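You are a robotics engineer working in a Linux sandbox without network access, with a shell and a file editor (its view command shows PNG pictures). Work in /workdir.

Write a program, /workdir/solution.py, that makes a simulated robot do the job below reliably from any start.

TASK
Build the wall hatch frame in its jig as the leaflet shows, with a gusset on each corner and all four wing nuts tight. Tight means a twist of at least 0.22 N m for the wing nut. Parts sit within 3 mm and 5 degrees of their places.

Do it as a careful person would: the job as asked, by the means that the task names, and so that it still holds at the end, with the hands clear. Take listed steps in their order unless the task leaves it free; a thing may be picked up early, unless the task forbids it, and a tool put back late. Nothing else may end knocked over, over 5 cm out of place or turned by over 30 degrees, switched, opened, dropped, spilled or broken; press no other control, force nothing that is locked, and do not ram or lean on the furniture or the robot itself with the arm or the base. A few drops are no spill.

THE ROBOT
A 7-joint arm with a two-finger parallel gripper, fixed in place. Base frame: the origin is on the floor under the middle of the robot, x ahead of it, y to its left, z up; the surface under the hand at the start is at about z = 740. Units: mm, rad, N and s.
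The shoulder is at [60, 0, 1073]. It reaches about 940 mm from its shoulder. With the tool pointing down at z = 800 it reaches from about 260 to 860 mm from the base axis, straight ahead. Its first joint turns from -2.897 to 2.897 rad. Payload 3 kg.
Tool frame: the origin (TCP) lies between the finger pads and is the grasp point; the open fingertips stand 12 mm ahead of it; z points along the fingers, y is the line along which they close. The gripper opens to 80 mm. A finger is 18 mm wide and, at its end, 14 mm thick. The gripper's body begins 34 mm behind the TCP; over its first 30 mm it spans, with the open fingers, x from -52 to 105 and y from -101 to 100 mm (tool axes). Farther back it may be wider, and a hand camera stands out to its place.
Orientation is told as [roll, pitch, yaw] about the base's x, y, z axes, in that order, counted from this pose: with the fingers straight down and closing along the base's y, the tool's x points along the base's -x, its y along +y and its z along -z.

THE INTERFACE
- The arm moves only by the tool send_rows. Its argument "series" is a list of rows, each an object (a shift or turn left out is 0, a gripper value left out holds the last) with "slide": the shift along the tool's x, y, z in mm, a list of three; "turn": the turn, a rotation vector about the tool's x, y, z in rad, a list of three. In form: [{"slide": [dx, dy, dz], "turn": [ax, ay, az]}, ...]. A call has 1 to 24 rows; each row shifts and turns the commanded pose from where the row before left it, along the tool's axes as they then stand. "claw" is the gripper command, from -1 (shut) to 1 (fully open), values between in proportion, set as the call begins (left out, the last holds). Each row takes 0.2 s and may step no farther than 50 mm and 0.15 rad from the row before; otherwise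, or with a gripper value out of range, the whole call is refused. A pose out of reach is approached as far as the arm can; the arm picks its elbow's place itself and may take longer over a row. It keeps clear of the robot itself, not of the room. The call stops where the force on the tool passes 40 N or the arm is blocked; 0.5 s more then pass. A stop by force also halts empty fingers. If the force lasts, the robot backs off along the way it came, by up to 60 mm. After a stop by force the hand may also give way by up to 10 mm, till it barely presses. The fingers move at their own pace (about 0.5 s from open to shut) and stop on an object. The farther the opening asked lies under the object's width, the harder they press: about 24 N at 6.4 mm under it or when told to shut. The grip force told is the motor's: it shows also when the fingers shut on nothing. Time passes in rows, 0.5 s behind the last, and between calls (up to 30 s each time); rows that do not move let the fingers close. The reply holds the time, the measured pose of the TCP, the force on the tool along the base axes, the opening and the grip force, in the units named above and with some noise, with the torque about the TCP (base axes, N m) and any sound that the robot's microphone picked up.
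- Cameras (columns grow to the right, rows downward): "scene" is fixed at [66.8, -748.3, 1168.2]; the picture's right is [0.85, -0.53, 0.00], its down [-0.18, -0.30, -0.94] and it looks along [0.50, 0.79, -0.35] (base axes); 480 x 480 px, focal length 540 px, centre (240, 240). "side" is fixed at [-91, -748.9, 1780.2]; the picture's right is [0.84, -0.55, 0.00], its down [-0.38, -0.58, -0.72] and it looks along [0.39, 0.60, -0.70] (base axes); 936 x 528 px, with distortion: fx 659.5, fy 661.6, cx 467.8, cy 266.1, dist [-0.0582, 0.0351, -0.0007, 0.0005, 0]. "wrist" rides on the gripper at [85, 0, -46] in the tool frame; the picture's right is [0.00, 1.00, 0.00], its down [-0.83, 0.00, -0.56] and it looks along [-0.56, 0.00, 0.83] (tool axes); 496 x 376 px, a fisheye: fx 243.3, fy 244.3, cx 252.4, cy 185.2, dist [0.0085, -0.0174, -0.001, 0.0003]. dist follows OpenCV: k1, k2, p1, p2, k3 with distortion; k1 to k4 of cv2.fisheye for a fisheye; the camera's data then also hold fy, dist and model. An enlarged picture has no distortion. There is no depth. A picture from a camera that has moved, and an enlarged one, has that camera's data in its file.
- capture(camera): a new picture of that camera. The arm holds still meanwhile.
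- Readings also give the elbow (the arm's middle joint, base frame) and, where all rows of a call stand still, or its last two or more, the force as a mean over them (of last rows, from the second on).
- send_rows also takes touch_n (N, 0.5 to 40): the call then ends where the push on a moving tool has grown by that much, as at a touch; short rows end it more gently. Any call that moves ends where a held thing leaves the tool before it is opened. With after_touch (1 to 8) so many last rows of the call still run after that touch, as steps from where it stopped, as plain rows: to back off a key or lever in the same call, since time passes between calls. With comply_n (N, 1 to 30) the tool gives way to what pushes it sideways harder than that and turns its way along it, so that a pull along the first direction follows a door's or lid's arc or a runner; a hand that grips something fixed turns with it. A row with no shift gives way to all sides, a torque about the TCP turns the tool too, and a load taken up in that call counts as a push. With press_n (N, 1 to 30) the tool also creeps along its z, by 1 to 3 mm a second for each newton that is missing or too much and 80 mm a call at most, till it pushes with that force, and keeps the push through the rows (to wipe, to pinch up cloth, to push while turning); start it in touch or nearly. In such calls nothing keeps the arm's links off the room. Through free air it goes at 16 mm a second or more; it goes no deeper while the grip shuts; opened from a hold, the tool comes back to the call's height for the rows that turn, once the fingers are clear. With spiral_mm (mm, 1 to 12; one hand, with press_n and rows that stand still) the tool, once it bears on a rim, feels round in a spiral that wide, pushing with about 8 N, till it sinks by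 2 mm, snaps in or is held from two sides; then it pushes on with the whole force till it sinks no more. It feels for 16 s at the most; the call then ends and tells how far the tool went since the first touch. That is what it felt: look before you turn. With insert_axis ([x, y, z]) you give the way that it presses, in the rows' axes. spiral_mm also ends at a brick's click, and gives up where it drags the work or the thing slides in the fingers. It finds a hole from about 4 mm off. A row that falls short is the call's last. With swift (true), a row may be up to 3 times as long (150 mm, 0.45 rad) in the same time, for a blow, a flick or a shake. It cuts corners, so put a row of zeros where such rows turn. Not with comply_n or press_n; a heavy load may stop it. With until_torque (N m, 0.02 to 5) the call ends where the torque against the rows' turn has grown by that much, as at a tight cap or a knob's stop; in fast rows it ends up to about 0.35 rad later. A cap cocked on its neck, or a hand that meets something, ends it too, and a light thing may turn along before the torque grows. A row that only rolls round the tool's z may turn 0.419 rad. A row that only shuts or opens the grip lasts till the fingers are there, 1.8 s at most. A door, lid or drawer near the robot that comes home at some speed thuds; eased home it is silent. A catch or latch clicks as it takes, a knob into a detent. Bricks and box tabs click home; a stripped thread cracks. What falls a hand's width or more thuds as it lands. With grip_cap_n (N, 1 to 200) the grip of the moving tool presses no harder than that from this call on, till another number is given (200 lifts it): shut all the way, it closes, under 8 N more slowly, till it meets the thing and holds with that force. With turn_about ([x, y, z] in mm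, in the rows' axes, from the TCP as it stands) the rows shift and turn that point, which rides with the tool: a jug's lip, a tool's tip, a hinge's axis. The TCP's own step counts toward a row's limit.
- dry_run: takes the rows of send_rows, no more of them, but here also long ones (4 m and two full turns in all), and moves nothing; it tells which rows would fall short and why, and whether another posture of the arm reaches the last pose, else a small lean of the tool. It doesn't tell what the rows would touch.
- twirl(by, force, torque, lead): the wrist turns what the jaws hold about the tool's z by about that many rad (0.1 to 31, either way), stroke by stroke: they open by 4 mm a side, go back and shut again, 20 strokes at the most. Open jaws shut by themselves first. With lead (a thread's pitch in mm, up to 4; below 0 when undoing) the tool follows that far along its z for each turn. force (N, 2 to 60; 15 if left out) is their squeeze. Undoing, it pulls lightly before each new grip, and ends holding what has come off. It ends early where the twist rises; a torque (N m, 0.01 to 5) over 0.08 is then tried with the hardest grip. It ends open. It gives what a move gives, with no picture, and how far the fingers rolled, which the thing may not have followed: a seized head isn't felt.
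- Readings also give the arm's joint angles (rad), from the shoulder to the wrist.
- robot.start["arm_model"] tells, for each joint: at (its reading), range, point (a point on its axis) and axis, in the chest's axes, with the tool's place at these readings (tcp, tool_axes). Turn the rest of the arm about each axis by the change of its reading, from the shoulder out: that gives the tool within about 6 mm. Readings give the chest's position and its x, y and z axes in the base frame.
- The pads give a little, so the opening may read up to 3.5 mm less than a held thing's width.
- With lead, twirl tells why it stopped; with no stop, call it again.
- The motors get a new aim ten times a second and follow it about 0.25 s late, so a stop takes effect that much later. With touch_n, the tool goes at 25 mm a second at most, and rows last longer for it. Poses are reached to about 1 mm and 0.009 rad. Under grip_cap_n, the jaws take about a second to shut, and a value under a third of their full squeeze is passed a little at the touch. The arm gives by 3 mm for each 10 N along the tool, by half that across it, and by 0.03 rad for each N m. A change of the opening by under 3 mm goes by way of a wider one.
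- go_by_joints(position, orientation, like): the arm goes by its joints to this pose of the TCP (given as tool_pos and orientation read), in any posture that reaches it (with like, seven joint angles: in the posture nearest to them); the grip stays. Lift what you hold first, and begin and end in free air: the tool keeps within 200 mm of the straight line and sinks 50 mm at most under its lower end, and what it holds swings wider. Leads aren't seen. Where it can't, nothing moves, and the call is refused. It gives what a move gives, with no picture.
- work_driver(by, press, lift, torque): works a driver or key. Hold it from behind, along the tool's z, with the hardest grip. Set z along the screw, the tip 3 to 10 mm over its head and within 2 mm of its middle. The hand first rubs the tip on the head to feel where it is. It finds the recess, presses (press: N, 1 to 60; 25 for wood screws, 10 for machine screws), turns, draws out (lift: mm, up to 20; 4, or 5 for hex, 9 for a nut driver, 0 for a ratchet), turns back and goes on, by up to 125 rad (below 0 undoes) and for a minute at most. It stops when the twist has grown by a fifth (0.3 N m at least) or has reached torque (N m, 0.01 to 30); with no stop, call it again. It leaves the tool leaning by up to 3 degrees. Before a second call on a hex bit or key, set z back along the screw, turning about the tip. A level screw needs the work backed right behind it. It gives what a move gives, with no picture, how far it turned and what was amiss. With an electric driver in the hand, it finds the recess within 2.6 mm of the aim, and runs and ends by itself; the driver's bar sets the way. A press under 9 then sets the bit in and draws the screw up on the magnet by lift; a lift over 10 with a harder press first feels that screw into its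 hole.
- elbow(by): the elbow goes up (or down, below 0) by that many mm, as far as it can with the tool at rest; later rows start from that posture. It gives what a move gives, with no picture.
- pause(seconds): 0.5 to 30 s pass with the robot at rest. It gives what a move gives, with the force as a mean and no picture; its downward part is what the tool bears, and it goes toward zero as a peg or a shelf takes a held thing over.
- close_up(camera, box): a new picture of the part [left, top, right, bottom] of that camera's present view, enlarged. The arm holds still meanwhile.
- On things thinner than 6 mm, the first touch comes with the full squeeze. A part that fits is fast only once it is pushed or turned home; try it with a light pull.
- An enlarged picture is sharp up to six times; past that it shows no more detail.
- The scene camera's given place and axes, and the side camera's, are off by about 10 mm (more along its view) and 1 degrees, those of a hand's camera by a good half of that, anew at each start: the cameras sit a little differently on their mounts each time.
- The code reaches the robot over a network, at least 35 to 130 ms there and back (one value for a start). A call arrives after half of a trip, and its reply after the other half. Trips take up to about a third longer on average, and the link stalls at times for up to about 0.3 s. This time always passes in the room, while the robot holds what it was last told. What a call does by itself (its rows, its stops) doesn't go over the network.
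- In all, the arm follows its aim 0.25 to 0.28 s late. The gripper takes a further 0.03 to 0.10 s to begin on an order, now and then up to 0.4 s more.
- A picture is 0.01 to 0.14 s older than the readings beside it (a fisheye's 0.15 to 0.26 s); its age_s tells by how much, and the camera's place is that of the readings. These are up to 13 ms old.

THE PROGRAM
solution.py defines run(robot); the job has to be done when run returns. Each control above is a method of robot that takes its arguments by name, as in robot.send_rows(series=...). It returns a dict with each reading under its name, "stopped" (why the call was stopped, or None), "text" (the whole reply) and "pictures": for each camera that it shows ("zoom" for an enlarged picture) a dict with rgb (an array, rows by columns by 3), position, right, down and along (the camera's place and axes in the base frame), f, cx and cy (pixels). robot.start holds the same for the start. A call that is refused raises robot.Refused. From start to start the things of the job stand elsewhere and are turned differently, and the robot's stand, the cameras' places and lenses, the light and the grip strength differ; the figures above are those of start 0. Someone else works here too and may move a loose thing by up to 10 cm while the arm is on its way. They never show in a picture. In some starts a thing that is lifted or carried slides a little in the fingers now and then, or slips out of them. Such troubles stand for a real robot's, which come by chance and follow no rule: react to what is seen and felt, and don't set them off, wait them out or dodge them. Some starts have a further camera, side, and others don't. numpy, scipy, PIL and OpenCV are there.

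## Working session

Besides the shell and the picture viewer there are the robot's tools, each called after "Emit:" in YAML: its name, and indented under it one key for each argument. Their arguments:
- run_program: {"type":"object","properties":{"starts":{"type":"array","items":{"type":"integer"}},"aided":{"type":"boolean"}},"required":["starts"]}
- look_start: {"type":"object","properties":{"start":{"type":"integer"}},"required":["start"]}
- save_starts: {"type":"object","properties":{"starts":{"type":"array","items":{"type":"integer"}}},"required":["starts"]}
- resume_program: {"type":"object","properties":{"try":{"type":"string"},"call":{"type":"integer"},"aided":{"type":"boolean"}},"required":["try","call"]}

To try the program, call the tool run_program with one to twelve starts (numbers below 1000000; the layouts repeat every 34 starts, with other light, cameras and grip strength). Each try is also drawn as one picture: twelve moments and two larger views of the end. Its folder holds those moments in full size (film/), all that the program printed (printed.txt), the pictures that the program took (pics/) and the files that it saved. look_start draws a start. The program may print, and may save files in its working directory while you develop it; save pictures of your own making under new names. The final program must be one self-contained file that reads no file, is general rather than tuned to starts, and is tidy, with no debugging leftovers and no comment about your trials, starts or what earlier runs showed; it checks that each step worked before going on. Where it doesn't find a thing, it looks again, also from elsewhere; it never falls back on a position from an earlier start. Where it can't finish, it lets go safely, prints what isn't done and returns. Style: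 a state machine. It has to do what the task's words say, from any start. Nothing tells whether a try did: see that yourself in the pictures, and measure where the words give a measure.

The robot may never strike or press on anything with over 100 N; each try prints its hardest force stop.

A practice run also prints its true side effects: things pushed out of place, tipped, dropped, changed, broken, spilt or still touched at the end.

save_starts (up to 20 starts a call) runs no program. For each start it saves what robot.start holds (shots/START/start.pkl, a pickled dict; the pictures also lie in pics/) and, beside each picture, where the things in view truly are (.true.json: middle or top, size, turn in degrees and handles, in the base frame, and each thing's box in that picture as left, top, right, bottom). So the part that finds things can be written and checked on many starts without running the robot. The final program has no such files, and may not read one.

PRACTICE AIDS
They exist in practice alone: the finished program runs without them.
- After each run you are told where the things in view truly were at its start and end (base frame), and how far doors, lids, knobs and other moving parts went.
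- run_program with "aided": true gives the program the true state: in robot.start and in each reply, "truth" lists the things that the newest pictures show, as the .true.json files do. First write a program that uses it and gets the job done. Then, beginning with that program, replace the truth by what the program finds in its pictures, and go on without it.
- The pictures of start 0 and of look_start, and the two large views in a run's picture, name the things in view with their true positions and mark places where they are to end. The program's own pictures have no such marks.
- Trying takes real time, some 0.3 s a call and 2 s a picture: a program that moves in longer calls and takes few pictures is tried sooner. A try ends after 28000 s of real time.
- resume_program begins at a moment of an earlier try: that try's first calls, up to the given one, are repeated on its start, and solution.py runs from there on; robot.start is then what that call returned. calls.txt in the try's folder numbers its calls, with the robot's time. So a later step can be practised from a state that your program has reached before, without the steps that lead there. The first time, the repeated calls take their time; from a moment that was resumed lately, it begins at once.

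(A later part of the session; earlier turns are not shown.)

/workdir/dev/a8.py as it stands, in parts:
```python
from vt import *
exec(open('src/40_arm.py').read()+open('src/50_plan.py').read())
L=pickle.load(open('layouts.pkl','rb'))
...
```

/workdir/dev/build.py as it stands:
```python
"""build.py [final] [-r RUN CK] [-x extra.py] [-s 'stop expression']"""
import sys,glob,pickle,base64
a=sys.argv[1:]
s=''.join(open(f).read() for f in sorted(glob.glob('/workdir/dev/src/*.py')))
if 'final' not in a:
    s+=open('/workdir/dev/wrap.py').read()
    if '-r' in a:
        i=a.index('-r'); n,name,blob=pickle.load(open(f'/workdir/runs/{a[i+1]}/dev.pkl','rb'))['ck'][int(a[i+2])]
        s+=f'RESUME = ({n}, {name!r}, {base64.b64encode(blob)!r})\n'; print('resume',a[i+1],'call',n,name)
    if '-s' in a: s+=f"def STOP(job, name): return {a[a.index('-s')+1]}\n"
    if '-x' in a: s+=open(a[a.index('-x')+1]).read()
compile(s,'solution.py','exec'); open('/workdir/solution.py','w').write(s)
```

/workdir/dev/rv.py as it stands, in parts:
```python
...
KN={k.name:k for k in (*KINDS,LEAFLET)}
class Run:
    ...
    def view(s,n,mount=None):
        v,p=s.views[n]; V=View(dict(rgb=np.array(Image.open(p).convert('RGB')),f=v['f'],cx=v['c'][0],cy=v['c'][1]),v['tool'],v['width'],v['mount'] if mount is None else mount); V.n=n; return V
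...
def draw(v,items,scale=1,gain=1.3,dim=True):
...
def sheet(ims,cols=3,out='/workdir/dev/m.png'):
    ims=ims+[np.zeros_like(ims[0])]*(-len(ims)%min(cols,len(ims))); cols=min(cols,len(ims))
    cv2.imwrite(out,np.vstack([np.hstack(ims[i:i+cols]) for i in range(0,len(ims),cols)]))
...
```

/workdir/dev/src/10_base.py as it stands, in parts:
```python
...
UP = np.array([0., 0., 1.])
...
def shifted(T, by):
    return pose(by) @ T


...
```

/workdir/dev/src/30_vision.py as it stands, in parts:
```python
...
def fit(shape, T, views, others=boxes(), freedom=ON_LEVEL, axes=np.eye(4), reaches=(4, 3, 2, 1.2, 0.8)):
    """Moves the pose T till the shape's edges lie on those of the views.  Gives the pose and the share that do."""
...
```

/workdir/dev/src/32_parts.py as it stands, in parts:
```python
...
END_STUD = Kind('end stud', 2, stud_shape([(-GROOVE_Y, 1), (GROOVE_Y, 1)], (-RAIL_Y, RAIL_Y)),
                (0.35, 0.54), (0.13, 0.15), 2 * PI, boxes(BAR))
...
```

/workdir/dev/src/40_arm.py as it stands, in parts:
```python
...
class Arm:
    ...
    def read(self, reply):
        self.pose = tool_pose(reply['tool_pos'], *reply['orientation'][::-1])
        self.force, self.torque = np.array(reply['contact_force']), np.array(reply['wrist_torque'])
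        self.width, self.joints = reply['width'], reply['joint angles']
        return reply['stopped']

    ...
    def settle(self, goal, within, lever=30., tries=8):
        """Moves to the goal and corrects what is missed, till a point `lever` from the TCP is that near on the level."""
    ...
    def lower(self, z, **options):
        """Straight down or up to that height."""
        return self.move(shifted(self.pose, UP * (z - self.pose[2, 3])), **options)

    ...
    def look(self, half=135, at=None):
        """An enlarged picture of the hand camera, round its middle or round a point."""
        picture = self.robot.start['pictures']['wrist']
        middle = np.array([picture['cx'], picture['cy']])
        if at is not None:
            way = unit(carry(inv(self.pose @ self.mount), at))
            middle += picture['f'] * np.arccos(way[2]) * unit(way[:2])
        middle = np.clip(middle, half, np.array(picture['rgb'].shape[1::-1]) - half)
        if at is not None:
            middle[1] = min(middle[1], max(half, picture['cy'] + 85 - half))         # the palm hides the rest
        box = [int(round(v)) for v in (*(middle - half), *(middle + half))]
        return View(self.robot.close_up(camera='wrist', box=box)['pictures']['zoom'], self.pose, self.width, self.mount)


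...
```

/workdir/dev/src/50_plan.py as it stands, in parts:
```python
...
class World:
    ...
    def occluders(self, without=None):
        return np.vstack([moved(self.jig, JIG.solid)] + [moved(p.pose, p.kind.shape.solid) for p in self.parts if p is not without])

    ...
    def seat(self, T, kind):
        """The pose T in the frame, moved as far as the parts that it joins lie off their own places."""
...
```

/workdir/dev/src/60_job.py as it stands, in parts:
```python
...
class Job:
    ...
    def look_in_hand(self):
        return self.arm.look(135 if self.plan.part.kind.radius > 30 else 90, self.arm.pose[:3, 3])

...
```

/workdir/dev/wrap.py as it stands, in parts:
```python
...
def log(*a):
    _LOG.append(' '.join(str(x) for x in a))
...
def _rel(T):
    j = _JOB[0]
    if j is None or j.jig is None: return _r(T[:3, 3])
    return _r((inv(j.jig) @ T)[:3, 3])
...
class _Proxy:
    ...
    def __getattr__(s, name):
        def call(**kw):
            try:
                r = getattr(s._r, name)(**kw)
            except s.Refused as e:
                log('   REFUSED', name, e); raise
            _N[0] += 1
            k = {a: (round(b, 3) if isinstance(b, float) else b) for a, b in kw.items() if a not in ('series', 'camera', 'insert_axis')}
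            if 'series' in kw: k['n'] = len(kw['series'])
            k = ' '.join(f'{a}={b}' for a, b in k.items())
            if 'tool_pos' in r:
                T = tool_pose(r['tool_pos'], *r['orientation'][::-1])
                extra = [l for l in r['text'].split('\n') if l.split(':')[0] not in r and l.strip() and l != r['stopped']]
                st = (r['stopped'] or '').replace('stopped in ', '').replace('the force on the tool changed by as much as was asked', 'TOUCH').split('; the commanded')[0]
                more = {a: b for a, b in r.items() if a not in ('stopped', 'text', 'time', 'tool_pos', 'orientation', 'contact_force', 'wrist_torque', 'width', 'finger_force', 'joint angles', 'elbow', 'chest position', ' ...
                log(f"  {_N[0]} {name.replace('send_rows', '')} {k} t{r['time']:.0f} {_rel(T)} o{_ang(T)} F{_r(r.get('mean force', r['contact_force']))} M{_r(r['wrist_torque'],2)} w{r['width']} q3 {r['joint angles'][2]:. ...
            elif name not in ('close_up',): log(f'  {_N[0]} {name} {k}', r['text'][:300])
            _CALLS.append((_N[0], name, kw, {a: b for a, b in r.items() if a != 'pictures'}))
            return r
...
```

Emit:
run_program:
  starts: [0,1,2,3]

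```text
start 0: the program ran to its end; ended at 291 s after 185 calls; force stops 0; side effects: hf block3 is still touched; picture: runs/014_start0/film.png
truly, at the start (base frame, mm): notched rail middle [544.0, 304.0, 768.0], turned -4.0 degrees; drilled end stud middle [595.0, 405.0, 759.0], turned 0.0 degrees; grooved inner stud middle [584.0, -96.0, 759.0], turned 168.0 degrees; notched rail middle [608.0, 358.0, 768.0], turned 179.0 degrees; drilled end stud middle [681.0, 512.0, 759.0], turned 48.0 degrees; grooved inner stud middle [597.0, -167.0, 759.0], turned -3.0 degrees; short blocking piece middle [428.0, -152.0, 753.0], turned -35.0 degrees; short blocking piece middle [554.0, -302.0, 753.0], turned 1.0 degrees; short blocking piece middle [725.0, -229.0, 753.0], turned 90.0 degrees; short blocking piece middle [512.0, -234.0, 753.0], turned 55.0 degrees; short blocking piece middle [652.0, -224.0, 753.0], turned -11.0 degrees; corner gusset middle [431.0, 239.0, 746.0], turned 83.0 degrees; corner gusset middle [375.0, 424.0, 746.0], turned -21.0 degrees; corner gusset middle [419.0, 90.0, 746.0], turned -98.0 degrees; corner gusset middle [384.0, -7.0, 746.0], turned -92.0 degrees; wing nut middle [513.0, 500.0, 749.0], turned 22.0 degrees
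truly, at the end (base frame, mm): notched rail middle [671.0, 95.0, 780.0], turned 90.0 degrees; drilled end stud middle [580.0, 226.0, 771.0], turned -180.0 degrees; grooved inner stud middle [580.0, 52.0, 771.0], turned 0.0 degrees; notched rail middle [489.0, 95.0, 780.0], turned -90.0 degrees; drilled end stud middle [580.0, -36.0, 771.0], turned 0.0 degrees; grooved inner stud middle [579.0, 138.0, 771.0], turned 180.0 degrees; short blocking piece middle [428.0, -152.0, 753.0], turned -35.0 degrees; short blocking piece middle [554.0, -302.0, 753.0], turned 1.0 degrees; short blocking piece middle [725.0, -229.0, 753.0], turned 90.0 degrees; short blocking piece middle [579.0, 94.0, 804.0], turned 93.0 degrees; short blocking piece middle [652.0, -224.0, 753.0], turned -11.0 degrees; corner gusset middle [431.0, 239.0, 746.0], turned 83.0 degrees; corner gusset middle [375.0, 424.0, 746.0], turned -21.0 degrees; corner gusset middle [419.0, 90.0, 746.0], turned -98.0 degrees; corner gusset middle [384.0, -7.0, 746.0], turned -92.0 degrees; wing nut middle [513.0, 500.0, 749.0], turned 22.0 degrees
stuck does not enter
calls 185 real 281

start 1: the program ran to its end; ended at 291 s after 178 calls; force stops 0; side effects: hf block0 is still touched; picture: runs/014_start1/film.png
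truly, at the start (base frame, mm): notched rail middle [230.0, 570.0, 768.0], turned 42.0 degrees; drilled end stud middle [182.0, 683.0, 759.0], turned 45.0 degrees; grooved inner stud middle [741.0, 434.0, 759.0], turned 53.0 degrees; notched rail middle [192.0, 604.0, 768.0], turned 49.0 degrees; drilled end stud middle [174.0, 760.0, 759.0], turned -142.0 degrees; grooved inner stud middle [554.0, 345.0, 759.0], turned 54.0 degrees; short blocking piece middle [500.0, 116.0, 753.0], turned -117.0 degrees; short blocking piece middle [335.0, 201.0, 753.0], turned 132.0 degrees; short blocking piece middle [614.0, 260.0, 753.0], turned -147.0 degrees; short blocking piece middle [445.0, 179.0, 753.0], turned -18.0 degrees; short blocking piece middle [682.0, 224.0, 753.0], turned -160.0 degrees; corner gusset middle [254.0, 357.0, 746.0], turned 33.0 degrees; corner gusset middle [69.0, 453.0, 746.0], turned -110.0 degrees; corner gusset middle [286.0, 280.0, 746.0], turned -41.0 degrees; corner gusset middle [158.0, 401.0, 746.0], turned 145.0 degrees; wing nut middle [16.0, 575.0, 749.0], turned 37.0 degrees
truly, at the end (base frame, mm): notched rail middle [443.0, 506.0, 780.0], turned 135.0 degrees; drilled end stud middle [286.0, 534.0, 771.0], turned -135.0 degrees; grooved inner stud middle [409.0, 410.0, 771.0], turned 45.0 degrees; notched rail middle [314.0, 377.0, 780.0], turned 135.0 degrees; drilled end stud middle [471.0, 349.0, 771.0], turned 45.0 degrees; grooved inner stud middle [348.0, 471.0, 771.0], turned -135.0 degrees; short blocking piece middle [379.0, 441.0, 801.0], turned -44.0 degrees; short blocking piece middle [335.0, 201.0, 753.0], turned 132.0 degrees; short blocking piece middle [614.0, 260.0, 753.0], turned -147.0 degrees; short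 blocking piece middle [445.0, 179.0, 753.0], turned -18.0 degrees; short blocking piece middle [682.0, 224.0, 753.0], turned -160.0 degrees; corner gusset middle [254.0, 357.0, 746.0], turned 33.0 degrees; corner gusset middle [69.0, 453.0, 746.0], turned -110.0 degrees; corner gusset middle [286.0, 280.0, 746.0], turned -41.0 degrees; corner gusset middle [158.0, 401.0, 746.0], turned 145.0 degrees; wing nut middle [16.0, 575.0, 749.0], turned 37.0 degrees
stuck does not enter
calls 178 real 273

start 2: the program ran to its end; ended at 288 s after 187 calls; force stops 0; side effects: hf block1 is still touched; picture: runs/014_start2/film.png
truly, at the start (base frame, mm): notched rail middle [311.0, 608.0, 768.0], turned 47.0 degrees; drilled end stud middle [264.0, 714.0, 759.0], turned 43.0 degrees; grooved inner stud middle [590.0, 282.0, 759.0], turned 46.0 degrees; notched rail middle [275.0, 631.0, 768.0], turned 45.0 degrees; drilled end stud middle [244.0, 778.0, 759.0], turned 51.0 degrees; grooved inner stud middle [677.0, 306.0, 759.0], turned 45.0 degrees; short blocking piece middle [694.0, 176.0, 753.0], turned -123.0 degrees; short blocking piece middle [602.0, 125.0, 753.0], turned 10.0 degrees; short blocking piece middle [706.0, 420.0, 753.0], turned 47.0 degrees; short blocking piece middle [841.0, 402.0, 753.0], turned 59.0 degrees; short blocking piece middle [692.0, 263.0, 753.0], turned -136.0 degrees; corner gusset middle [256.0, 434.0, 746.0], turned -23.0 degrees; corner gusset middle [314.0, 364.0, 746.0], turned -51.0 degrees; corner gusset middle [370.0, 316.0, 746.0], turned -36.0 degrees; corner gusset middle [463.0, 263.0, 746.0], turned 35.0 degrees; wing nut middle [164.0, 619.0, 749.0], turned -112.0 degrees
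truly, at the end (base frame, mm): notched rail middle [549.0, 541.0, 781.0], turned 135.0 degrees; drilled end stud middle [393.0, 569.0, 771.0], turned -135.0 degrees; grooved inner stud middle [515.0, 446.0, 771.0], turned 45.0 degrees; notched rail middle [420.0, 413.0, 781.0], turned 135.0 degrees; drilled end stud middle [578.0, 385.0, 781.0], turned 45.0 degrees; grooved inner stud middle [454.0, 508.0, 771.0], turned -135.0 degrees; short blocking piece middle [694.0, 176.0, 753.0], turned -123.0 degrees; short blocking piece middle [485.0, 476.0, 802.0], turned 133.0 degrees; short blocking piece middle [706.0, 420.0, 753.0], turned 47.0 degrees; short blocking piece middle [841.0, 402.0, 753.0], turned 59.0 degrees; short blocking piece middle [692.0, 263.0, 753.0], turned -136.0 degrees; corner gusset middle [256.0, 434.0, 746.0], turned -23.0 degrees; corner gusset middle [314.0, 364.0, 746.0], turned -51.0 degrees; corner gusset middle [370.0, 316.0, 746.0], turned -36.0 degrees; corner gusset middle [463.0, 263.0, 746.0], turned 35.0 degrees; wing nut middle [164.0, 619.0, 749.0], turned -112.0 degrees
stuck does not enter
calls 187 real 273

start 3: the program ran to its end; ended at 231 s after 147 calls; force stops 0; side effects: hf stud1 is still touched; picture: runs/014_start3/film.png
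truly, at the start (base frame, mm): notched rail middle [264.0, 528.0, 768.0], turned 38.0 degrees; drilled end stud middle [228.0, 643.0, 759.0], turned 46.0 degrees; grooved inner stud middle [610.0, 416.0, 759.0], turned -47.0 degrees; notched rail middle [199.0, 548.0, 768.0], turned 42.0 degrees; drilled end stud middle [217.0, 736.0, 759.0], turned 54.0 degrees; grooved inner stud middle [606.0, 235.0, 759.0], turned 45.0 degrees; short blocking piece middle [478.0, 90.0, 753.0], turned 51.0 degrees; short blocking piece middle [558.0, 88.0, 753.0], turned 36.0 degrees; short blocking piece middle [530.0, 258.0, 753.0], turned -158.0 degrees; short blocking piece middle [733.0, 199.0, 753.0], turned -144.0 degrees; short blocking piece middle [753.0, 375.0, 753.0], turned 154.0 degrees; corner gusset middle [133.0, 395.0, 746.0], turned -39.0 degrees; corner gusset middle [205.0, 353.0, 746.0], turned 95.0 degrees; corner gusset middle [290.0, 248.0, 746.0], turned 14.0 degrees; corner gusset middle [426.0, 182.0, 746.0], turned -11.0 degrees; wing nut middle [136.0, 628.0, 749.0], turned 117.0 degrees
truly, at the end (base frame, mm): notched rail middle [477.0, 470.0, 781.0], turned 135.0 degrees; drilled end stud middle [322.0, 499.0, 781.0], turned -135.0 degrees; grooved inner stud middle [610.0, 416.0, 759.0], turned -47.0 degrees; notched rail middle [350.0, 342.0, 781.0], turned 135.0 degrees; drilled end stud middle [506.0, 314.0, 771.0], turned 45.0 degrees; grooved inner stud middle [383.0, 436.0, 789.0], turned -135.0 degrees; short blocking piece middle [478.0, 90.0, 753.0], turned 51.0 degrees; short blocking piece middle [558.0, 88.0, 753.0], turned 36.0 degrees; short blocking piece middle [530.0, 258.0, 753.0], turned -158.0 degrees; short blocking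 piece middle [733.0, 199.0, 753.0], turned -144.0 degrees; short blocking piece middle [753.0, 375.0, 753.0], turned 154.0 degrees; corner gusset middle [133.0, 395.0, 746.0], turned -39.0 degrees; corner gusset middle [205.0, 353.0, 746.0], turned 95.0 degrees; corner gusset middle [290.0, 248.0, 746.0], turned 14.0 degrees; corner gusset middle [426.0, 182.0, 746.0], turned -11.0 degrees; wing nut middle [136.0, 628.0, 749.0], turned 117.0 degrees
stuck does not enter
calls 147 real 238
```

```bash
cd /workdir/dev; f(){ awk '/: enter/{e=1} /: choose/{e=0} e' $1 | grep -E 'fit|touch_n|: enter' | sed -E 's/ w[0-9.]+ q3 [-0-9.]+//; s/view [0-9]+ //' | cut -c1-150; }; echo S0; f ../runs/014_start0/log.txt | tail -30 | grep -v ': enter'; echo S3; f ../runs/014_start3/log.txt | grep -v ': enter' | tail -42 | head -32
```

```text
S0
   fit inner stud share 0.95 moved [.47 -.08 -.18] [-.001 -.002 .001] at [43.70 -0.99 43.68] -1.565
   fit inner stud share 0.95 moved [.44 -.11 .00] [-.001 -.004 .001] at [43.68 -0.96 43.85] -1.566
  145  touch_n=3 n=7 t243 [43.6 -16.5 43.7] o[.004 -.000 -1.574] F[.2 .1 -.2] M[-.04 .03 .00]  
  146  touch_n=10 comply_n=2 n=9 t245 [43.2 -15.9 29.1] o[.005 -.000 -1.574] F[.1 .0 2.4] M[.00 .05 -.01]  
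   fit inner stud share 0.89 moved [-.70 .38 -.23] [.010 -.002 .001] at [43.88 .70 -.23] -1.570
   fit inner stud share 0.89 moved [-.81 .01 -.00] [.000 -.000 .000] at [43.51 .81 -.00] -1.570
   fit block share 0.97 moved [.65 .07 1.16] [.002 -.044 .000] at [-1.84 1.64 44.06] 3.139
   fit block share 0.92 moved [.51 .07 .00] [.002 -.019 -.000] at [-1.70 1.63 42.90] 3.139
  163  touch_n=3 n=8 t270 [1.2 -2.2 56.4] o[.000 .021 -3.094] F[-.1 .3 .5] M[.02 -.01 .03] row 4: TOUCH {'stopped in row 4': "the force on the tool ch
   fit block share 0.88 moved [-3.99 -.21 -4.56] [-.005 .127 .001] at [3.35 -.53 35.64] -3.120
   fit block share 0.95 moved [.37 .03 -.00] [.001 -.007 .000] at [-1.01 -.86 40.18] -3.120
  167  touch_n=3 n=8 t274 [2.7 -1.4 56.4] o[.000 .021 -3.094] F[.2 -.4 1.0] M[.05 -.02 .01] row 5: TOUCH {'stopped in row 5': "the force on the tool c
   fit block share 0.97 moved [-1.86 -.05 -2.54] [-.001 .066 -.000] at [3.34 -.58 38.43] -3.121
   fit block share 0.91 moved [.10 .02 .00] [.000 -.003 .001] at [1.39 -.69 40.99] -3.120
  172  touch_n=3 n=8 t278 [.1 -1.0 56.8] o[-.002 .033 -3.094] F[.1 -.4 -.7] M[.00 .00 .02] row 3: TOUCH {'stopped in row 3': "the force on the tool ch
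   fit block share 0.89 moved [-4.00 -.12 -4.25] [-.003 .125 .000] at [4.51 .37 37.14] -3.120
   fit block share 0.96 moved [.04 .00 .00] [-.000 -.001 .001] at [.46 .16 41.38] -3.119
  176  touch_n=3 n=8 t282 [-.5 -1.0 56.4] o[.005 .028 -3.092] F[-.5 .0 1.6] M[.03 .06 .01] row 4: TOUCH {'stopped in row 4': "the force on the tool ch
   fit block share 0.92 moved [-4.22 -.13 -5.08] [-.004 .141 .000] at [3.68 -.58 35.39] -3.117
   fit block share 0.96 moved [.08 .01 .00] [-.000 -.002 .000] at [-.61 -.79 40.48] -3.117
  181  touch_n=3 n=8 t287 [.4 .6 55.3] o[-.002 .033 -3.094] F[1.2 -.3 -.2] M[.01 -.01 -.02] row 5: TOUCH {'stopped in row 5': "the force on the tool c
   fit block share 0.92 moved [-3.61 -.13 -3.94] [-.004 .119 .000] at [3.58 1.07 36.35] -3.119
   fit block share 0.96 moved [.04 .00 .00] [-.000 .003 .001] at [-.07 .84 40.29] -3.118
  185  touch_n=3 n=8 t291 [.9 -.6 56.4] o[.005 .028 -3.092] F[-.7 -.6 .9] M[.04 .00 -.03] row 4: TOUCH {'stopped in row 4': "the force on the tool cha
S3
  41  touch_n=3 n=7 t81 [.1 89.7 35.4] o[-.002 .002 3.142] F[.6 .6 -2.0] M[.01 -.01 .03] row 6: TOUCH {'stopped in row 6': "the force on the tool chan
  42  touch_n=10 comply_n=2 n=6 t82 [-.0 90.0 29.2] o[.000 -.004 3.142] F[-.2 1.0 1.4] M[.05 .00 .03]  
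   fit rail share 0.85 moved [-.39 .45 .05] [.003 -.002 .002] at [.39 90.05 .05] -3.140
   fit rail share 0.85 moved [-.46 .36 .00] [.000 -.000 .001] at [.46 90.14 .00] -3.140
   fit rail share 0.94 moved [.29 -.07 .73] [-.000 -.010 -.002] at [-.67 -90.97 16.73] -3.141
   fit rail share 0.94 moved [.11 -.05 .00] [-.000 -.001 -.001] at [-.50 -90.98 16.00] -3.141
  56  touch_n=3 n=8 t105 [.6 -90.6 34.0] o[-.002 -.004 3.141] F[.1 .1 -1.1] M[.00 .02 .01]  
  57  touch_n=10 comply_n=2 n=6 t106 [.5 -90.6 29.7] o[-.002 -.004 3.141] F[-.4 -.1 2.1] M[.17 .16 .06]  
   fit rail share 0.88 moved [-.19 -.28 .14] [-.000 -.002 .000] at [.19 -90.22 .14] -3.141
   fit rail share 0.87 moved [-.20 -.28 .00] [.000 -.000 .000] at [.20 -90.22 .00] -3.141
   fit end stud share 0.97 moved [.01 .01 -.16] [-.001 .001 .002] at [-130.17 -.33 43.74] -1.576
   fit end stud share 0.97 moved [.07 .02 .00] [-.001 -.002 .002] at [-130.16 -.39 43.90] -1.576
  77  touch_n=3 n=8 t137 [-129.2 .6 61.8] o[.002 .006 -1.565] F[-.2 -.2 -.6] M[.03 -.01 -.01]  
  78  touch_n=10 comply_n=2 n=15 t139 [-130.3 .6 41.0] o[.002 .012 -1.567] F[-.5 .4 -.9] M[.00 -.02 .02] row 10: TOUCH {'stopped in row 10': "the forc
  79  touch_n=10 comply_n=2 n=8 t141 [-130.3 .2 39.4] o[.002 .019 -1.565] F[-.6 -.1 2.1] M[.01 .01 .03] row 5: TOUCH {'stopped in row 5': "the force o
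  80  touch_n=10 comply_n=2 n=8 t142 [-130.4 .3 39.4] o[.002 .019 -1.565] F[-.3 .5 -.6] M[-.05 .05 -.02] row 4: TOUCH {'stopped in row 4': "the force 
   fit end stud share 0.87 moved [-2.74 -.55 10.66] [-.011 .108 .006] at [-131.05 2.74 10.66] -1.565
   fit end stud share 0.48 moved [-.25 1.06 .00] [.000 -.000 -.009] at [-129.44 .25 .00] -1.580
   fit end stud share 0.95 moved [1.66 .01 1.10] [.000 -.020 .001] at [129.05 1.02 44.83] 1.568
   fit end stud share 0.91 moved [.65 .01 -.00] [.000 -.005 .001] at [129.05 -.01 43.73] 1.568
  96  touch_n=3 n=8 t167 [130.9 -57.2 62.6] o[.009 -.004 1.580] F[.2 -.2 -.7] M[-.04 .03 .02]  
  97  touch_n=10 comply_n=2 n=15 t171 [130.5 -57.4 29.8] o[.007 -.003 1.579] F[.5 .2 3.0] M[-.11 .04 .01]  
   fit end stud share 0.77 moved [1.50 -.12 -.46] [-.010 -.027 .002] at [130.62 1.50 -.46] 1.573
   fit end stud share 0.78 moved [-.57 .28 -.00] [.000 .000 .002] at [130.22 -.57 -.00] 1.573
   fit inner stud share 0.97 moved [1.82 .01 .14] [-.000 .002 .000] at [-44.28 1.60 45.21] 1.566
   fit inner stud share 0.96 moved [1.63 .02 .01] [-.000 .002 .000] at [-44.29 1.41 45.08] 1.566
  116  touch_n=3 n=7 t198 [-42.5 16.2 49.1] o[.005 .002 -1.574] F[-.8 .0 -1.1] M[-.01 -.01 -.04] row 4: TOUCH {'stopped in row 4': "the force on the t
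   fit inner stud share 0.96 moved [.00 -.00 .08] [-.000 .003 -.002] at [-43.17 .85 21.56] 1.571
   fit inner stud share 0.96 moved [.05 -.01 .00] [-.000 .002 -.002] at [-43.17 .89 21.48] 1.571
  123  touch_n=3 n=8 t205 [-43.4 14.8 48.5] o[.005 .002 -1.575] F[-.1 .4 .5] M[-.03 .05 .01] row 5: TOUCH {'stopped in row 5': "the force on the tool 
   fit inner stud share 0.96 moved [-.46 .02 .28] [-.000 .010 .002] at [-43.85 -.89 22.34] 1.571
   fit inner stud share 0.96 moved [-.28 .03 -.00] [-.000 .006 .002] at [-43.86 -.71 22.06] 1.571
```

```bash
cd /workdir/dev; sed -i "s/and 'joints allow' not in a}/and 'joints allow' not in a and 'stopped in' not in a}/" wrap.py; grep -E 'fit (block|end)' ../runs/014_start0/log.txt | sed -n 13,17p; grep -B12 -A3 'fit end stud view 83' ../runs/014_start3/log.txt | cut -c1-120 | head -24; python3 - <<'E'
from rv import *
A=Run('014_start0'); B=Run('014_start3')
def d(R,n): return draw(R.view(n),[(KN[k].shape,T) for m,k,T in R.d['fits'] if m==n][-2:])
ns=[m for m,k,T in A.d['fits'] if k=='block']; print(ns)
sheet([d(A,ns[1]),d(A,ns[-1]),d(B,83)])
E
```

```text
   fit block view 151 share 0.88 moved [-.03 .15 -.00] [-.000 .000 -.009] at [328.81 -68.78 -12.00] 2.532
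   fit block view 157 share 0.80 moved [.30 -1.34 -.00] [-.000 .000 -.025] at [329.34 -67.50 -12.00] 2.507
   fit block view 159 share 0.97 moved [.65 .07 1.16] [.002 -.044 .000] at [-1.84 1.64 44.06] 3.139
   fit block view 159 share 0.92 moved [.51 .07 .00] [.002 -.019 -.000] at [-1.70 1.63 42.90] 3.139
   fit block view 165 share 0.88 moved [-3.99 -.21 -4.56] [-.005 .127 .001] at [3.35 -.53 35.64] -3.120
  73  n=3 t131 [-129.4 -.2 69.6] o[.002 .005 -1.565] F[.1 -.2 -.5] M[-.01 .01 -.01] w18.7 q3 0.45  
  74  n=3 t132 [-129.4 -.2 69.4] o[.002 .005 -1.574] F[.0 -.0 -.6] M[.00 .01 -.03] w18.7 q3 0.45  
  75  n=3 t133 [-129.9 .6 69.9] o[.000 .017 -1.574] F[-.2 .1 -.9] M[-.01 -.03 .03] w18.9 q3 0.42  
  76  n=3 t134 [-129.9 .2 69.4] o[.002 .006 -1.565] F[.1 -.1 -.7] M[-.02 -.01 .01] w18.9 q3 0.43  
  77  touch_n=3 n=8 t137 [-129.2 .6 61.8] o[.002 .006 -1.565] F[-.2 -.2 -.6] M[.03 -.01 -.01] w18.9 q3 0.42  
21: press @77 
  78  touch_n=10 comply_n=2 n=15 t139 [-130.3 .6 41.0] o[.002 .012 -1.567] F[-.5 .4 -.9] M[.00 -.02 .02] w18.8 q3 0.39 r
  79  touch_n=10 comply_n=2 n=8 t141 [-130.3 .2 39.4] o[.002 .019 -1.565] F[-.6 -.1 2.1] M[.01 .01 .03] w18.9 q3 0.39 ro
  80  touch_n=10 comply_n=2 n=8 t142 [-130.4 .3 39.4] o[.002 .019 -1.565] F[-.3 .5 -.6] M[-.05 .05 -.02] w18.9 q3 0.39 r
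22: release @80 
  81  claw=-0.3 n=3 t143 [-130.3 .2 39.4] o[.002 .019 -1.565] F[-.0 -.2 -.0] M[-.01 .02 .00] w27.7 q3 0.39  
  82  n=5 t145 [-130.9 1.1 97.4] o[.002 .019 -1.565] F[.1 -.2 .5] M[.00 -.01 .02] w27.7 q3 0.48  
   fit end stud view 83 share 0.87 moved [-2.74 -.55 10.66] [-.011 .108 .006] at [-131.05 2.74 10.66] -1.565
   fit end stud view 83 share 0.48 moved [-.25 1.06 .00] [.000 -.000 -.009] at [-129.44 .25 .00] -1.580
23: choose @83 
24: approach @83 end stud [-372.0 93.9 -12.0] -> [130.5 -.0 .0] grip [-56.0 .0 30.0] [.00 .00 .00] open 35 cost 2.8
  84  claw=-0.125 n=24 t150 [-362.2 37.9 90.2] o[-.002 .004 1.732] F[.5 -.3 -.3] M[-.03 -.02 .01] w34.6 q3 -0.05  
[151, 157, 159, 159, 165, 165, 169, 169, 174, 174, 178, 178, 183, 183]
```

View /workdir/dev/m.png

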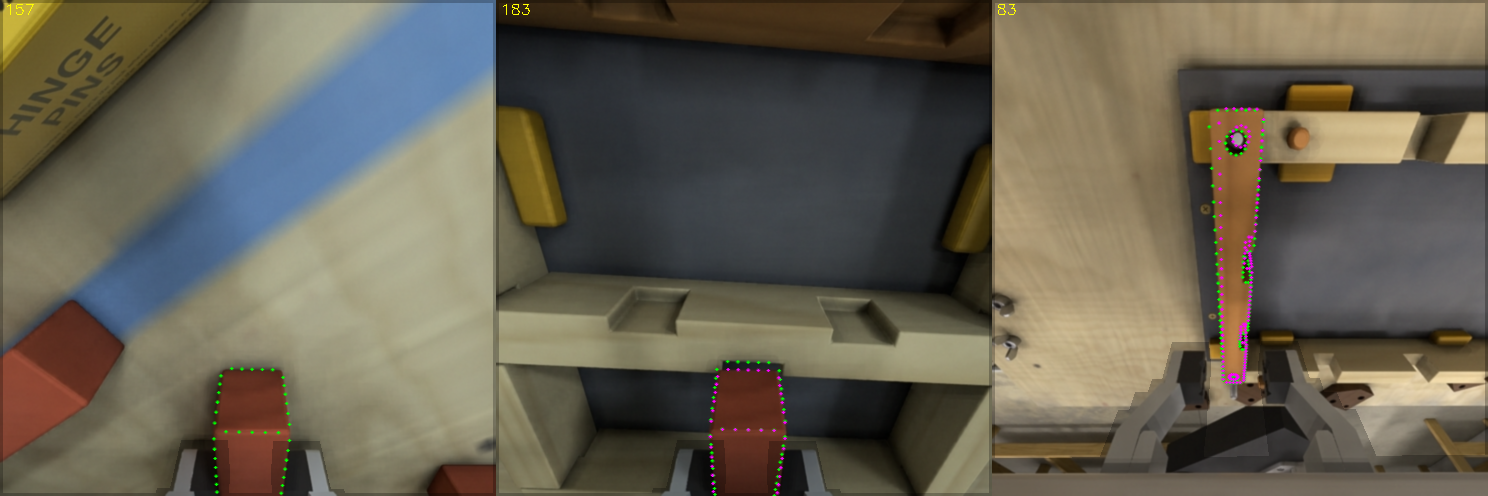

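```bash
cd /workdir/dev; python3 - <<'E'
p='src/40_arm.py'; s=open(p).read()
s=s.replace("""        if at is not None:
            middle[1] = min(middle[1], max(half, picture['cy'] + 85 - half))         # the palm hides the rest
""","")
s=s.replace("middle = np.clip(middle, half, np.array(picture['rgb'].shape[1::-1]) - half)","middle = np.clip(middle, half, np.array(picture['rgb'].shape[1::-1]) - half - (0, max(0, min(20, 376 - 2 * half))))")
s=s.replace("self.force, self.torque = np.array(reply['contact_force']), np.array(reply['wrist_torque'])","self.force, self.torque = np.array(reply.get('mean force', reply['contact_force'])), np.array(reply['wrist_torque'])")
open(p,'w').write(s)
E
cat > x1.py <<'E'
def TEST(job):
    arm, plan = job.arm, job.plan
    def see():
        view = job.look_in_hand()
        T, _ = fit(plan.part.kind.shape, arm.pose @ job.held, [view], job.world.occluders(plan.part), freedom=np.array([5, .3, 3, .003, .3, .003]), axes=arm.pose)
        job.held = inv(arm.pose) @ T
    see()
    for dx, opt in ((1.2, {}), (1.2, dict(comply_n=1)), (-1.2, {})):
        home = job.world.seat(plan.goal, END_STUD) @ inv(job.held)
        log('home', _rel(home), dx)
        arm.settle(shifted(home, UP * 41), 0.55, 90); arm.lower(home[2, 3] + 30, step=2, touch_n=3)
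        arm.settle(shifted(home, UP * 26 + job.jig[:3, 0] * dx), 0.5, 90)
        for z in (22, 19, 16, 13, 5): arm.lower(home[2, 3] + z, step=2, touch_n=2.5, **opt)
        see(); arm.lower(home[2, 3] + 44, step=5, comply_n=1); see()
    home = plan.goal @ inv(job.held)
    log('one side')
    arm.settle(shifted(home, UP * 41 + job.jig[:3, 1] * 15), 1, 90)
    arm.settle(shifted(home, UP * 41 + job.jig[:3, 1] * 15), 1, 90)
    for z in (38, 37, 36, 35, 34, 32, 30, 28): arm.lower(home[2, 3] + z)
    see()
E
python3 build.py -r 014_start3 20 -x x1.py
```

```text
resume 014_start3 call 69 enter
```

```bash
cd /workdir/dev; python3 - <<'E'
s=open('x1.py').read()
s=s.replace("""    arm.settle(shifted(home, UP * 41 + job.jig[:3, 1] * 15), 1, 90)
    arm.settle(shifted(home, UP * 41 + job.jig[:3, 1] * 15), 1, 90)
    for z in (38, 37, 36, 35, 34, 32, 30, 28)""","""    arm.lower(home[2, 3] + 62)
    arm.settle(shifted(home, UP * 61 + job.jig[:3, 1] * 15), 1, 90)
    for z in (57, 56, 55, 54, 52, 50, 48, 46)""")
open('x1.py','w').write(s)
E
python3 build.py -r 014_start3 20 -x x1.py
```

```text
resume 014_start3 call 69 enter
```

Emit:
resume_program:
  try: "014_start3"
  call: 69

```text
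start 3: the program ran to its end; ended at 203 s after 60 calls; force stops 0; side effects: hf end0 is still touched; picture: runs/015_start3/film.png
truly, at the start (base frame, mm): notched rail middle [264.0, 528.0, 768.0], turned 38.0 degrees; drilled end stud middle [228.0, 643.0, 759.0], turned 46.0 degrees; grooved inner stud middle [610.0, 416.0, 759.0], turned -47.0 degrees; notched rail middle [199.0, 548.0, 768.0], turned 42.0 degrees; drilled end stud middle [217.0, 736.0, 759.0], turned 54.0 degrees; grooved inner stud middle [606.0, 235.0, 759.0], turned 45.0 degrees; short blocking piece middle [478.0, 90.0, 753.0], turned 51.0 degrees; short blocking piece middle [558.0, 88.0, 753.0], turned 36.0 degrees; short blocking piece middle [530.0, 258.0, 753.0], turned -158.0 degrees; short blocking piece middle [733.0, 199.0, 753.0], turned -144.0 degrees; short blocking piece middle [753.0, 375.0, 753.0], turned 154.0 degrees; corner gusset middle [133.0, 395.0, 746.0], turned -39.0 degrees; corner gusset middle [205.0, 353.0, 746.0], turned 95.0 degrees; corner gusset middle [290.0, 248.0, 746.0], turned 14.0 degrees; corner gusset middle [426.0, 182.0, 746.0], turned -11.0 degrees; wing nut middle [136.0, 628.0, 749.0], turned 117.0 degrees
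truly, at the end (base frame, mm): notched rail middle [479.0, 471.0, 781.0], turned 135.0 degrees; drilled end stud middle [334.0, 511.0, 817.0], turned -135.0 degrees; grooved inner stud middle [610.0, 416.0, 759.0], turned -47.0 degrees; notched rail middle [350.0, 342.0, 780.0], turned 135.0 degrees; drilled end stud middle [217.0, 736.0, 759.0], turned 54.0 degrees; grooved inner stud middle [606.0, 235.0, 759.0], turned 45.0 degrees; short blocking piece middle [478.0, 90.0, 753.0], turned 51.0 degrees; short blocking piece middle [558.0, 88.0, 753.0], turned 36.0 degrees; short blocking piece middle [530.0, 258.0, 753.0], turned -158.0 degrees; short blocking piece middle [733.0, 199.0, 753.0], turned -144.0 degrees; short blocking piece middle [753.0, 375.0, 753.0], turned 154.0 degrees; corner gusset middle [133.0, 395.0, 746.0], turned -39.0 degrees; corner gusset middle [205.0, 353.0, 746.0], turned 95.0 degrees; corner gusset middle [290.0, 248.0, 746.0], turned 14.0 degrees; corner gusset middle [426.0, 182.0, 746.0], turned -11.0 degrees; wing nut middle [136.0, 628.0, 749.0], turned 117.0 degrees
calls 129 real 66
```

```bash
cd /workdir/dev; cat > lg.sh <<'E'
#!/bin/bash
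# compact log of the newest (or named) run
d=${1:-$(ls /workdir/runs | tail -1)}
sed -E 's/ q3 [-0-9.]+//; s/ t[0-9]+ / /; s/ n=[0-9]+//; s/  +/ /g; s/share //' /workdir/runs/$d/log.txt
E
chmod +x lg.sh; ./lg.sh | sed -E 's/ w[0-9.]+//' | awk '/touch|fit|home|one/ || f; /one side/{f=1}'
```

```text
 fit end stud view 70 0.96 moved [.15 .03 -.03] [-.000 -.003 .001] at [-130.14 -.47 43.88] -1.577
home [-129.5 .2 29.0] 1.2
 72 touch_n=3 [-130.2 -.1 59.9] o[.002 .005 -1.565] F[.2 .2 -.7] M[.04 -.02 .00] 
 80 touch_n=2.5 [-129.1 .8 54.5] o[.002 .011 -1.568] F[-2.0 1.1 -.6] M[.04 .02 -.03] row 3: TOUCH 
 81 touch_n=2.5 [-129.3 .7 48.6] o[.002 .011 -1.568] F[-.2 -.0 -.6] M[.01 -.01 -.01] 
 82 touch_n=2.5 [-129.1 .5 47.4] o[.002 .009 -1.570] F[-.8 -.2 .4] M[-.01 .05 -.04] row 3: TOUCH 
 83 touch_n=2.5 [-129.0 .0 47.4] o[.002 .009 -1.568] F[-.8 .5 .9] M[-.03 .02 .00] row 3: TOUCH 
 84 touch_n=2.5 [-129.2 .6 47.0] o[.002 .011 -1.570] F[-1.7 1.0 -.7] M[.01 .03 -.09] row 3: TOUCH 
 fit end stud view 85 0.97 moved [.04 .00 .01] [-.000 -.001 .000] at [-129.80 .33 17.98] -1.574
 fit end stud view 87 0.96 moved [.03 .02 -.05] [-.000 -.001 .000] at [-129.84 -.02 43.73] -1.563
home [-129.6 .2 29.1] 1.2
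 90 touch_n=3 [-129.4 -.1 59.2] o[.002 .012 -1.568] F[-.1 .1 -.5] M[-.01 -.02 .01] 
 95 touch_n=2.5 comply_n=1 [-129.2 .1 53.1] o[.000 .014 -1.570] F[-.7 .3 -.8] M[.02 .00 .02] row 5: TOUCH 
 96 touch_n=2.5 comply_n=1 [-129.5 .6 48.4] o[.000 .014 -1.570] F[.0 .2 -.7] M[-.01 .01 .05] 
 97 touch_n=2.5 comply_n=1 [-129.4 .6 45.9] o[.000 .016 -1.570] F[-.9 1.0 .5] M[.07 -.04 .02] 
 98 touch_n=2.5 comply_n=1 [-129.6 .2 43.7] o[.000 .012 -1.570] F[-.1 -.3 .2] M[-.04 .00 .04] row 3: TOUCH 
 99 touch_n=2.5 comply_n=1 [-129.7 .4 33.9] o[.000 .012 -1.570] F[-.5 .1 -.7] M[.00 -.02 .00] 
 fit end stud view 100 0.96 moved [.17 -.03 -.02] [-.000 .001 .001] at [-130.36 -.05 4.82] -1.572
 fit end stud view 102 0.96 moved [-.01 .01 -.00] [-.000 -.002 .001] at [-129.71 .38 43.71] -1.572
home [-129.5 .3 29.1] -1.2
 106 touch_n=3 [-129.8 .5 57.9] o[.000 .014 -1.570] F[-.1 -.1 -.8] M[-.02 -.01 .00] 
 110 touch_n=2.5 [-130.3 .4 51.4] o[-.005 .010 -1.570] F[.1 .2 -.7] M[.00 .04 .02] 
 111 touch_n=2.5 [-130.1 .9 48.2] o[-.005 .010 -1.570] F[-.2 -.4 -.5] M[-.02 .00 -.01] 
 112 touch_n=2.5 [-130.0 .9 44.9] o[-.005 .010 -1.570] F[.3 .1 -.7] M[.02 .00 .00] 
 113 touch_n=2.5 [-129.9 .9 41.8] o[-.005 .010 -1.570] F[-.1 -.3 -.5] M[-.02 .04 .00] 
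 114 touch_n=2.5 [-130.1 .0 33.7] o[-.005 .010 -1.570] F[-.2 .2 -.4] M[.01 -.01 -.05] 
 fit end stud view 115 0.97 moved [-.06 -.01 .08] [-.000 .001 .000] at [-130.92 -.46 4.70] -1.571
 fit end stud view 117 0.97 moved [-.00 .02 -.03] [-.000 -.002 .000] at [-131.39 -.67 43.97] -1.571
one side
 118 [-130.2 -.2 91.8] o[-.005 .010 -1.572] F[-.0 -.1 -.3] M[.00 -.01 .02] 
 119 [-128.9 15.6 89.5] o[.007 .014 -1.570] F[1.0 .5 -.7] M[-.01 .02 .01] 
 120 [-130.1 15.8 89.2] o[-.001 .017 -1.572] F[-.5 -.1 -.6] M[-.01 -.03 -.02] 
 121 [-130.1 15.6 86.1] o[-.001 .017 -1.572] F[-.2 .5 -.5] M[.00 .04 -.04] 
 122 [-130.0 15.6 85.1] o[-.002 .019 -1.572] F[.1 .1 .1] M[.05 -.05 .03] 
 123 [-130.1 15.8 85.3] o[.002 .016 -1.572] F[-.1 -.6 1.4] M[.12 -.11 .05] 
 124 [-130.2 15.8 83.2] o[.002 .018 -1.572] F[-.3 -.4 2.0] M[.11 -.15 -.02] 
 125 [-130.2 16.1 81.1] o[.002 .018 -1.572] F[-.6 -.7 2.4] M[.17 -.17 -.06] 
 126 [-130.2 15.9 78.7] o[.002 .018 -1.572] F[-.8 -.5 2.4] M[.20 -.17 -.01] 
 127 [-130.3 16.0 77.4] o[.002 .016 -1.572] F[-.4 -.8 2.0] M[.13 -.14 -.01] 
 128 [-130.2 15.9 74.7] o[.002 .016 -1.572] F[-.4 -.4 1.6] M[.12 -.11 -.04] 
 fit end stud view 129 0.97 moved [-4.46 -.03 .59] [.000 .149 .000] at [-130.79 20.09 46.27] -1.573
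```

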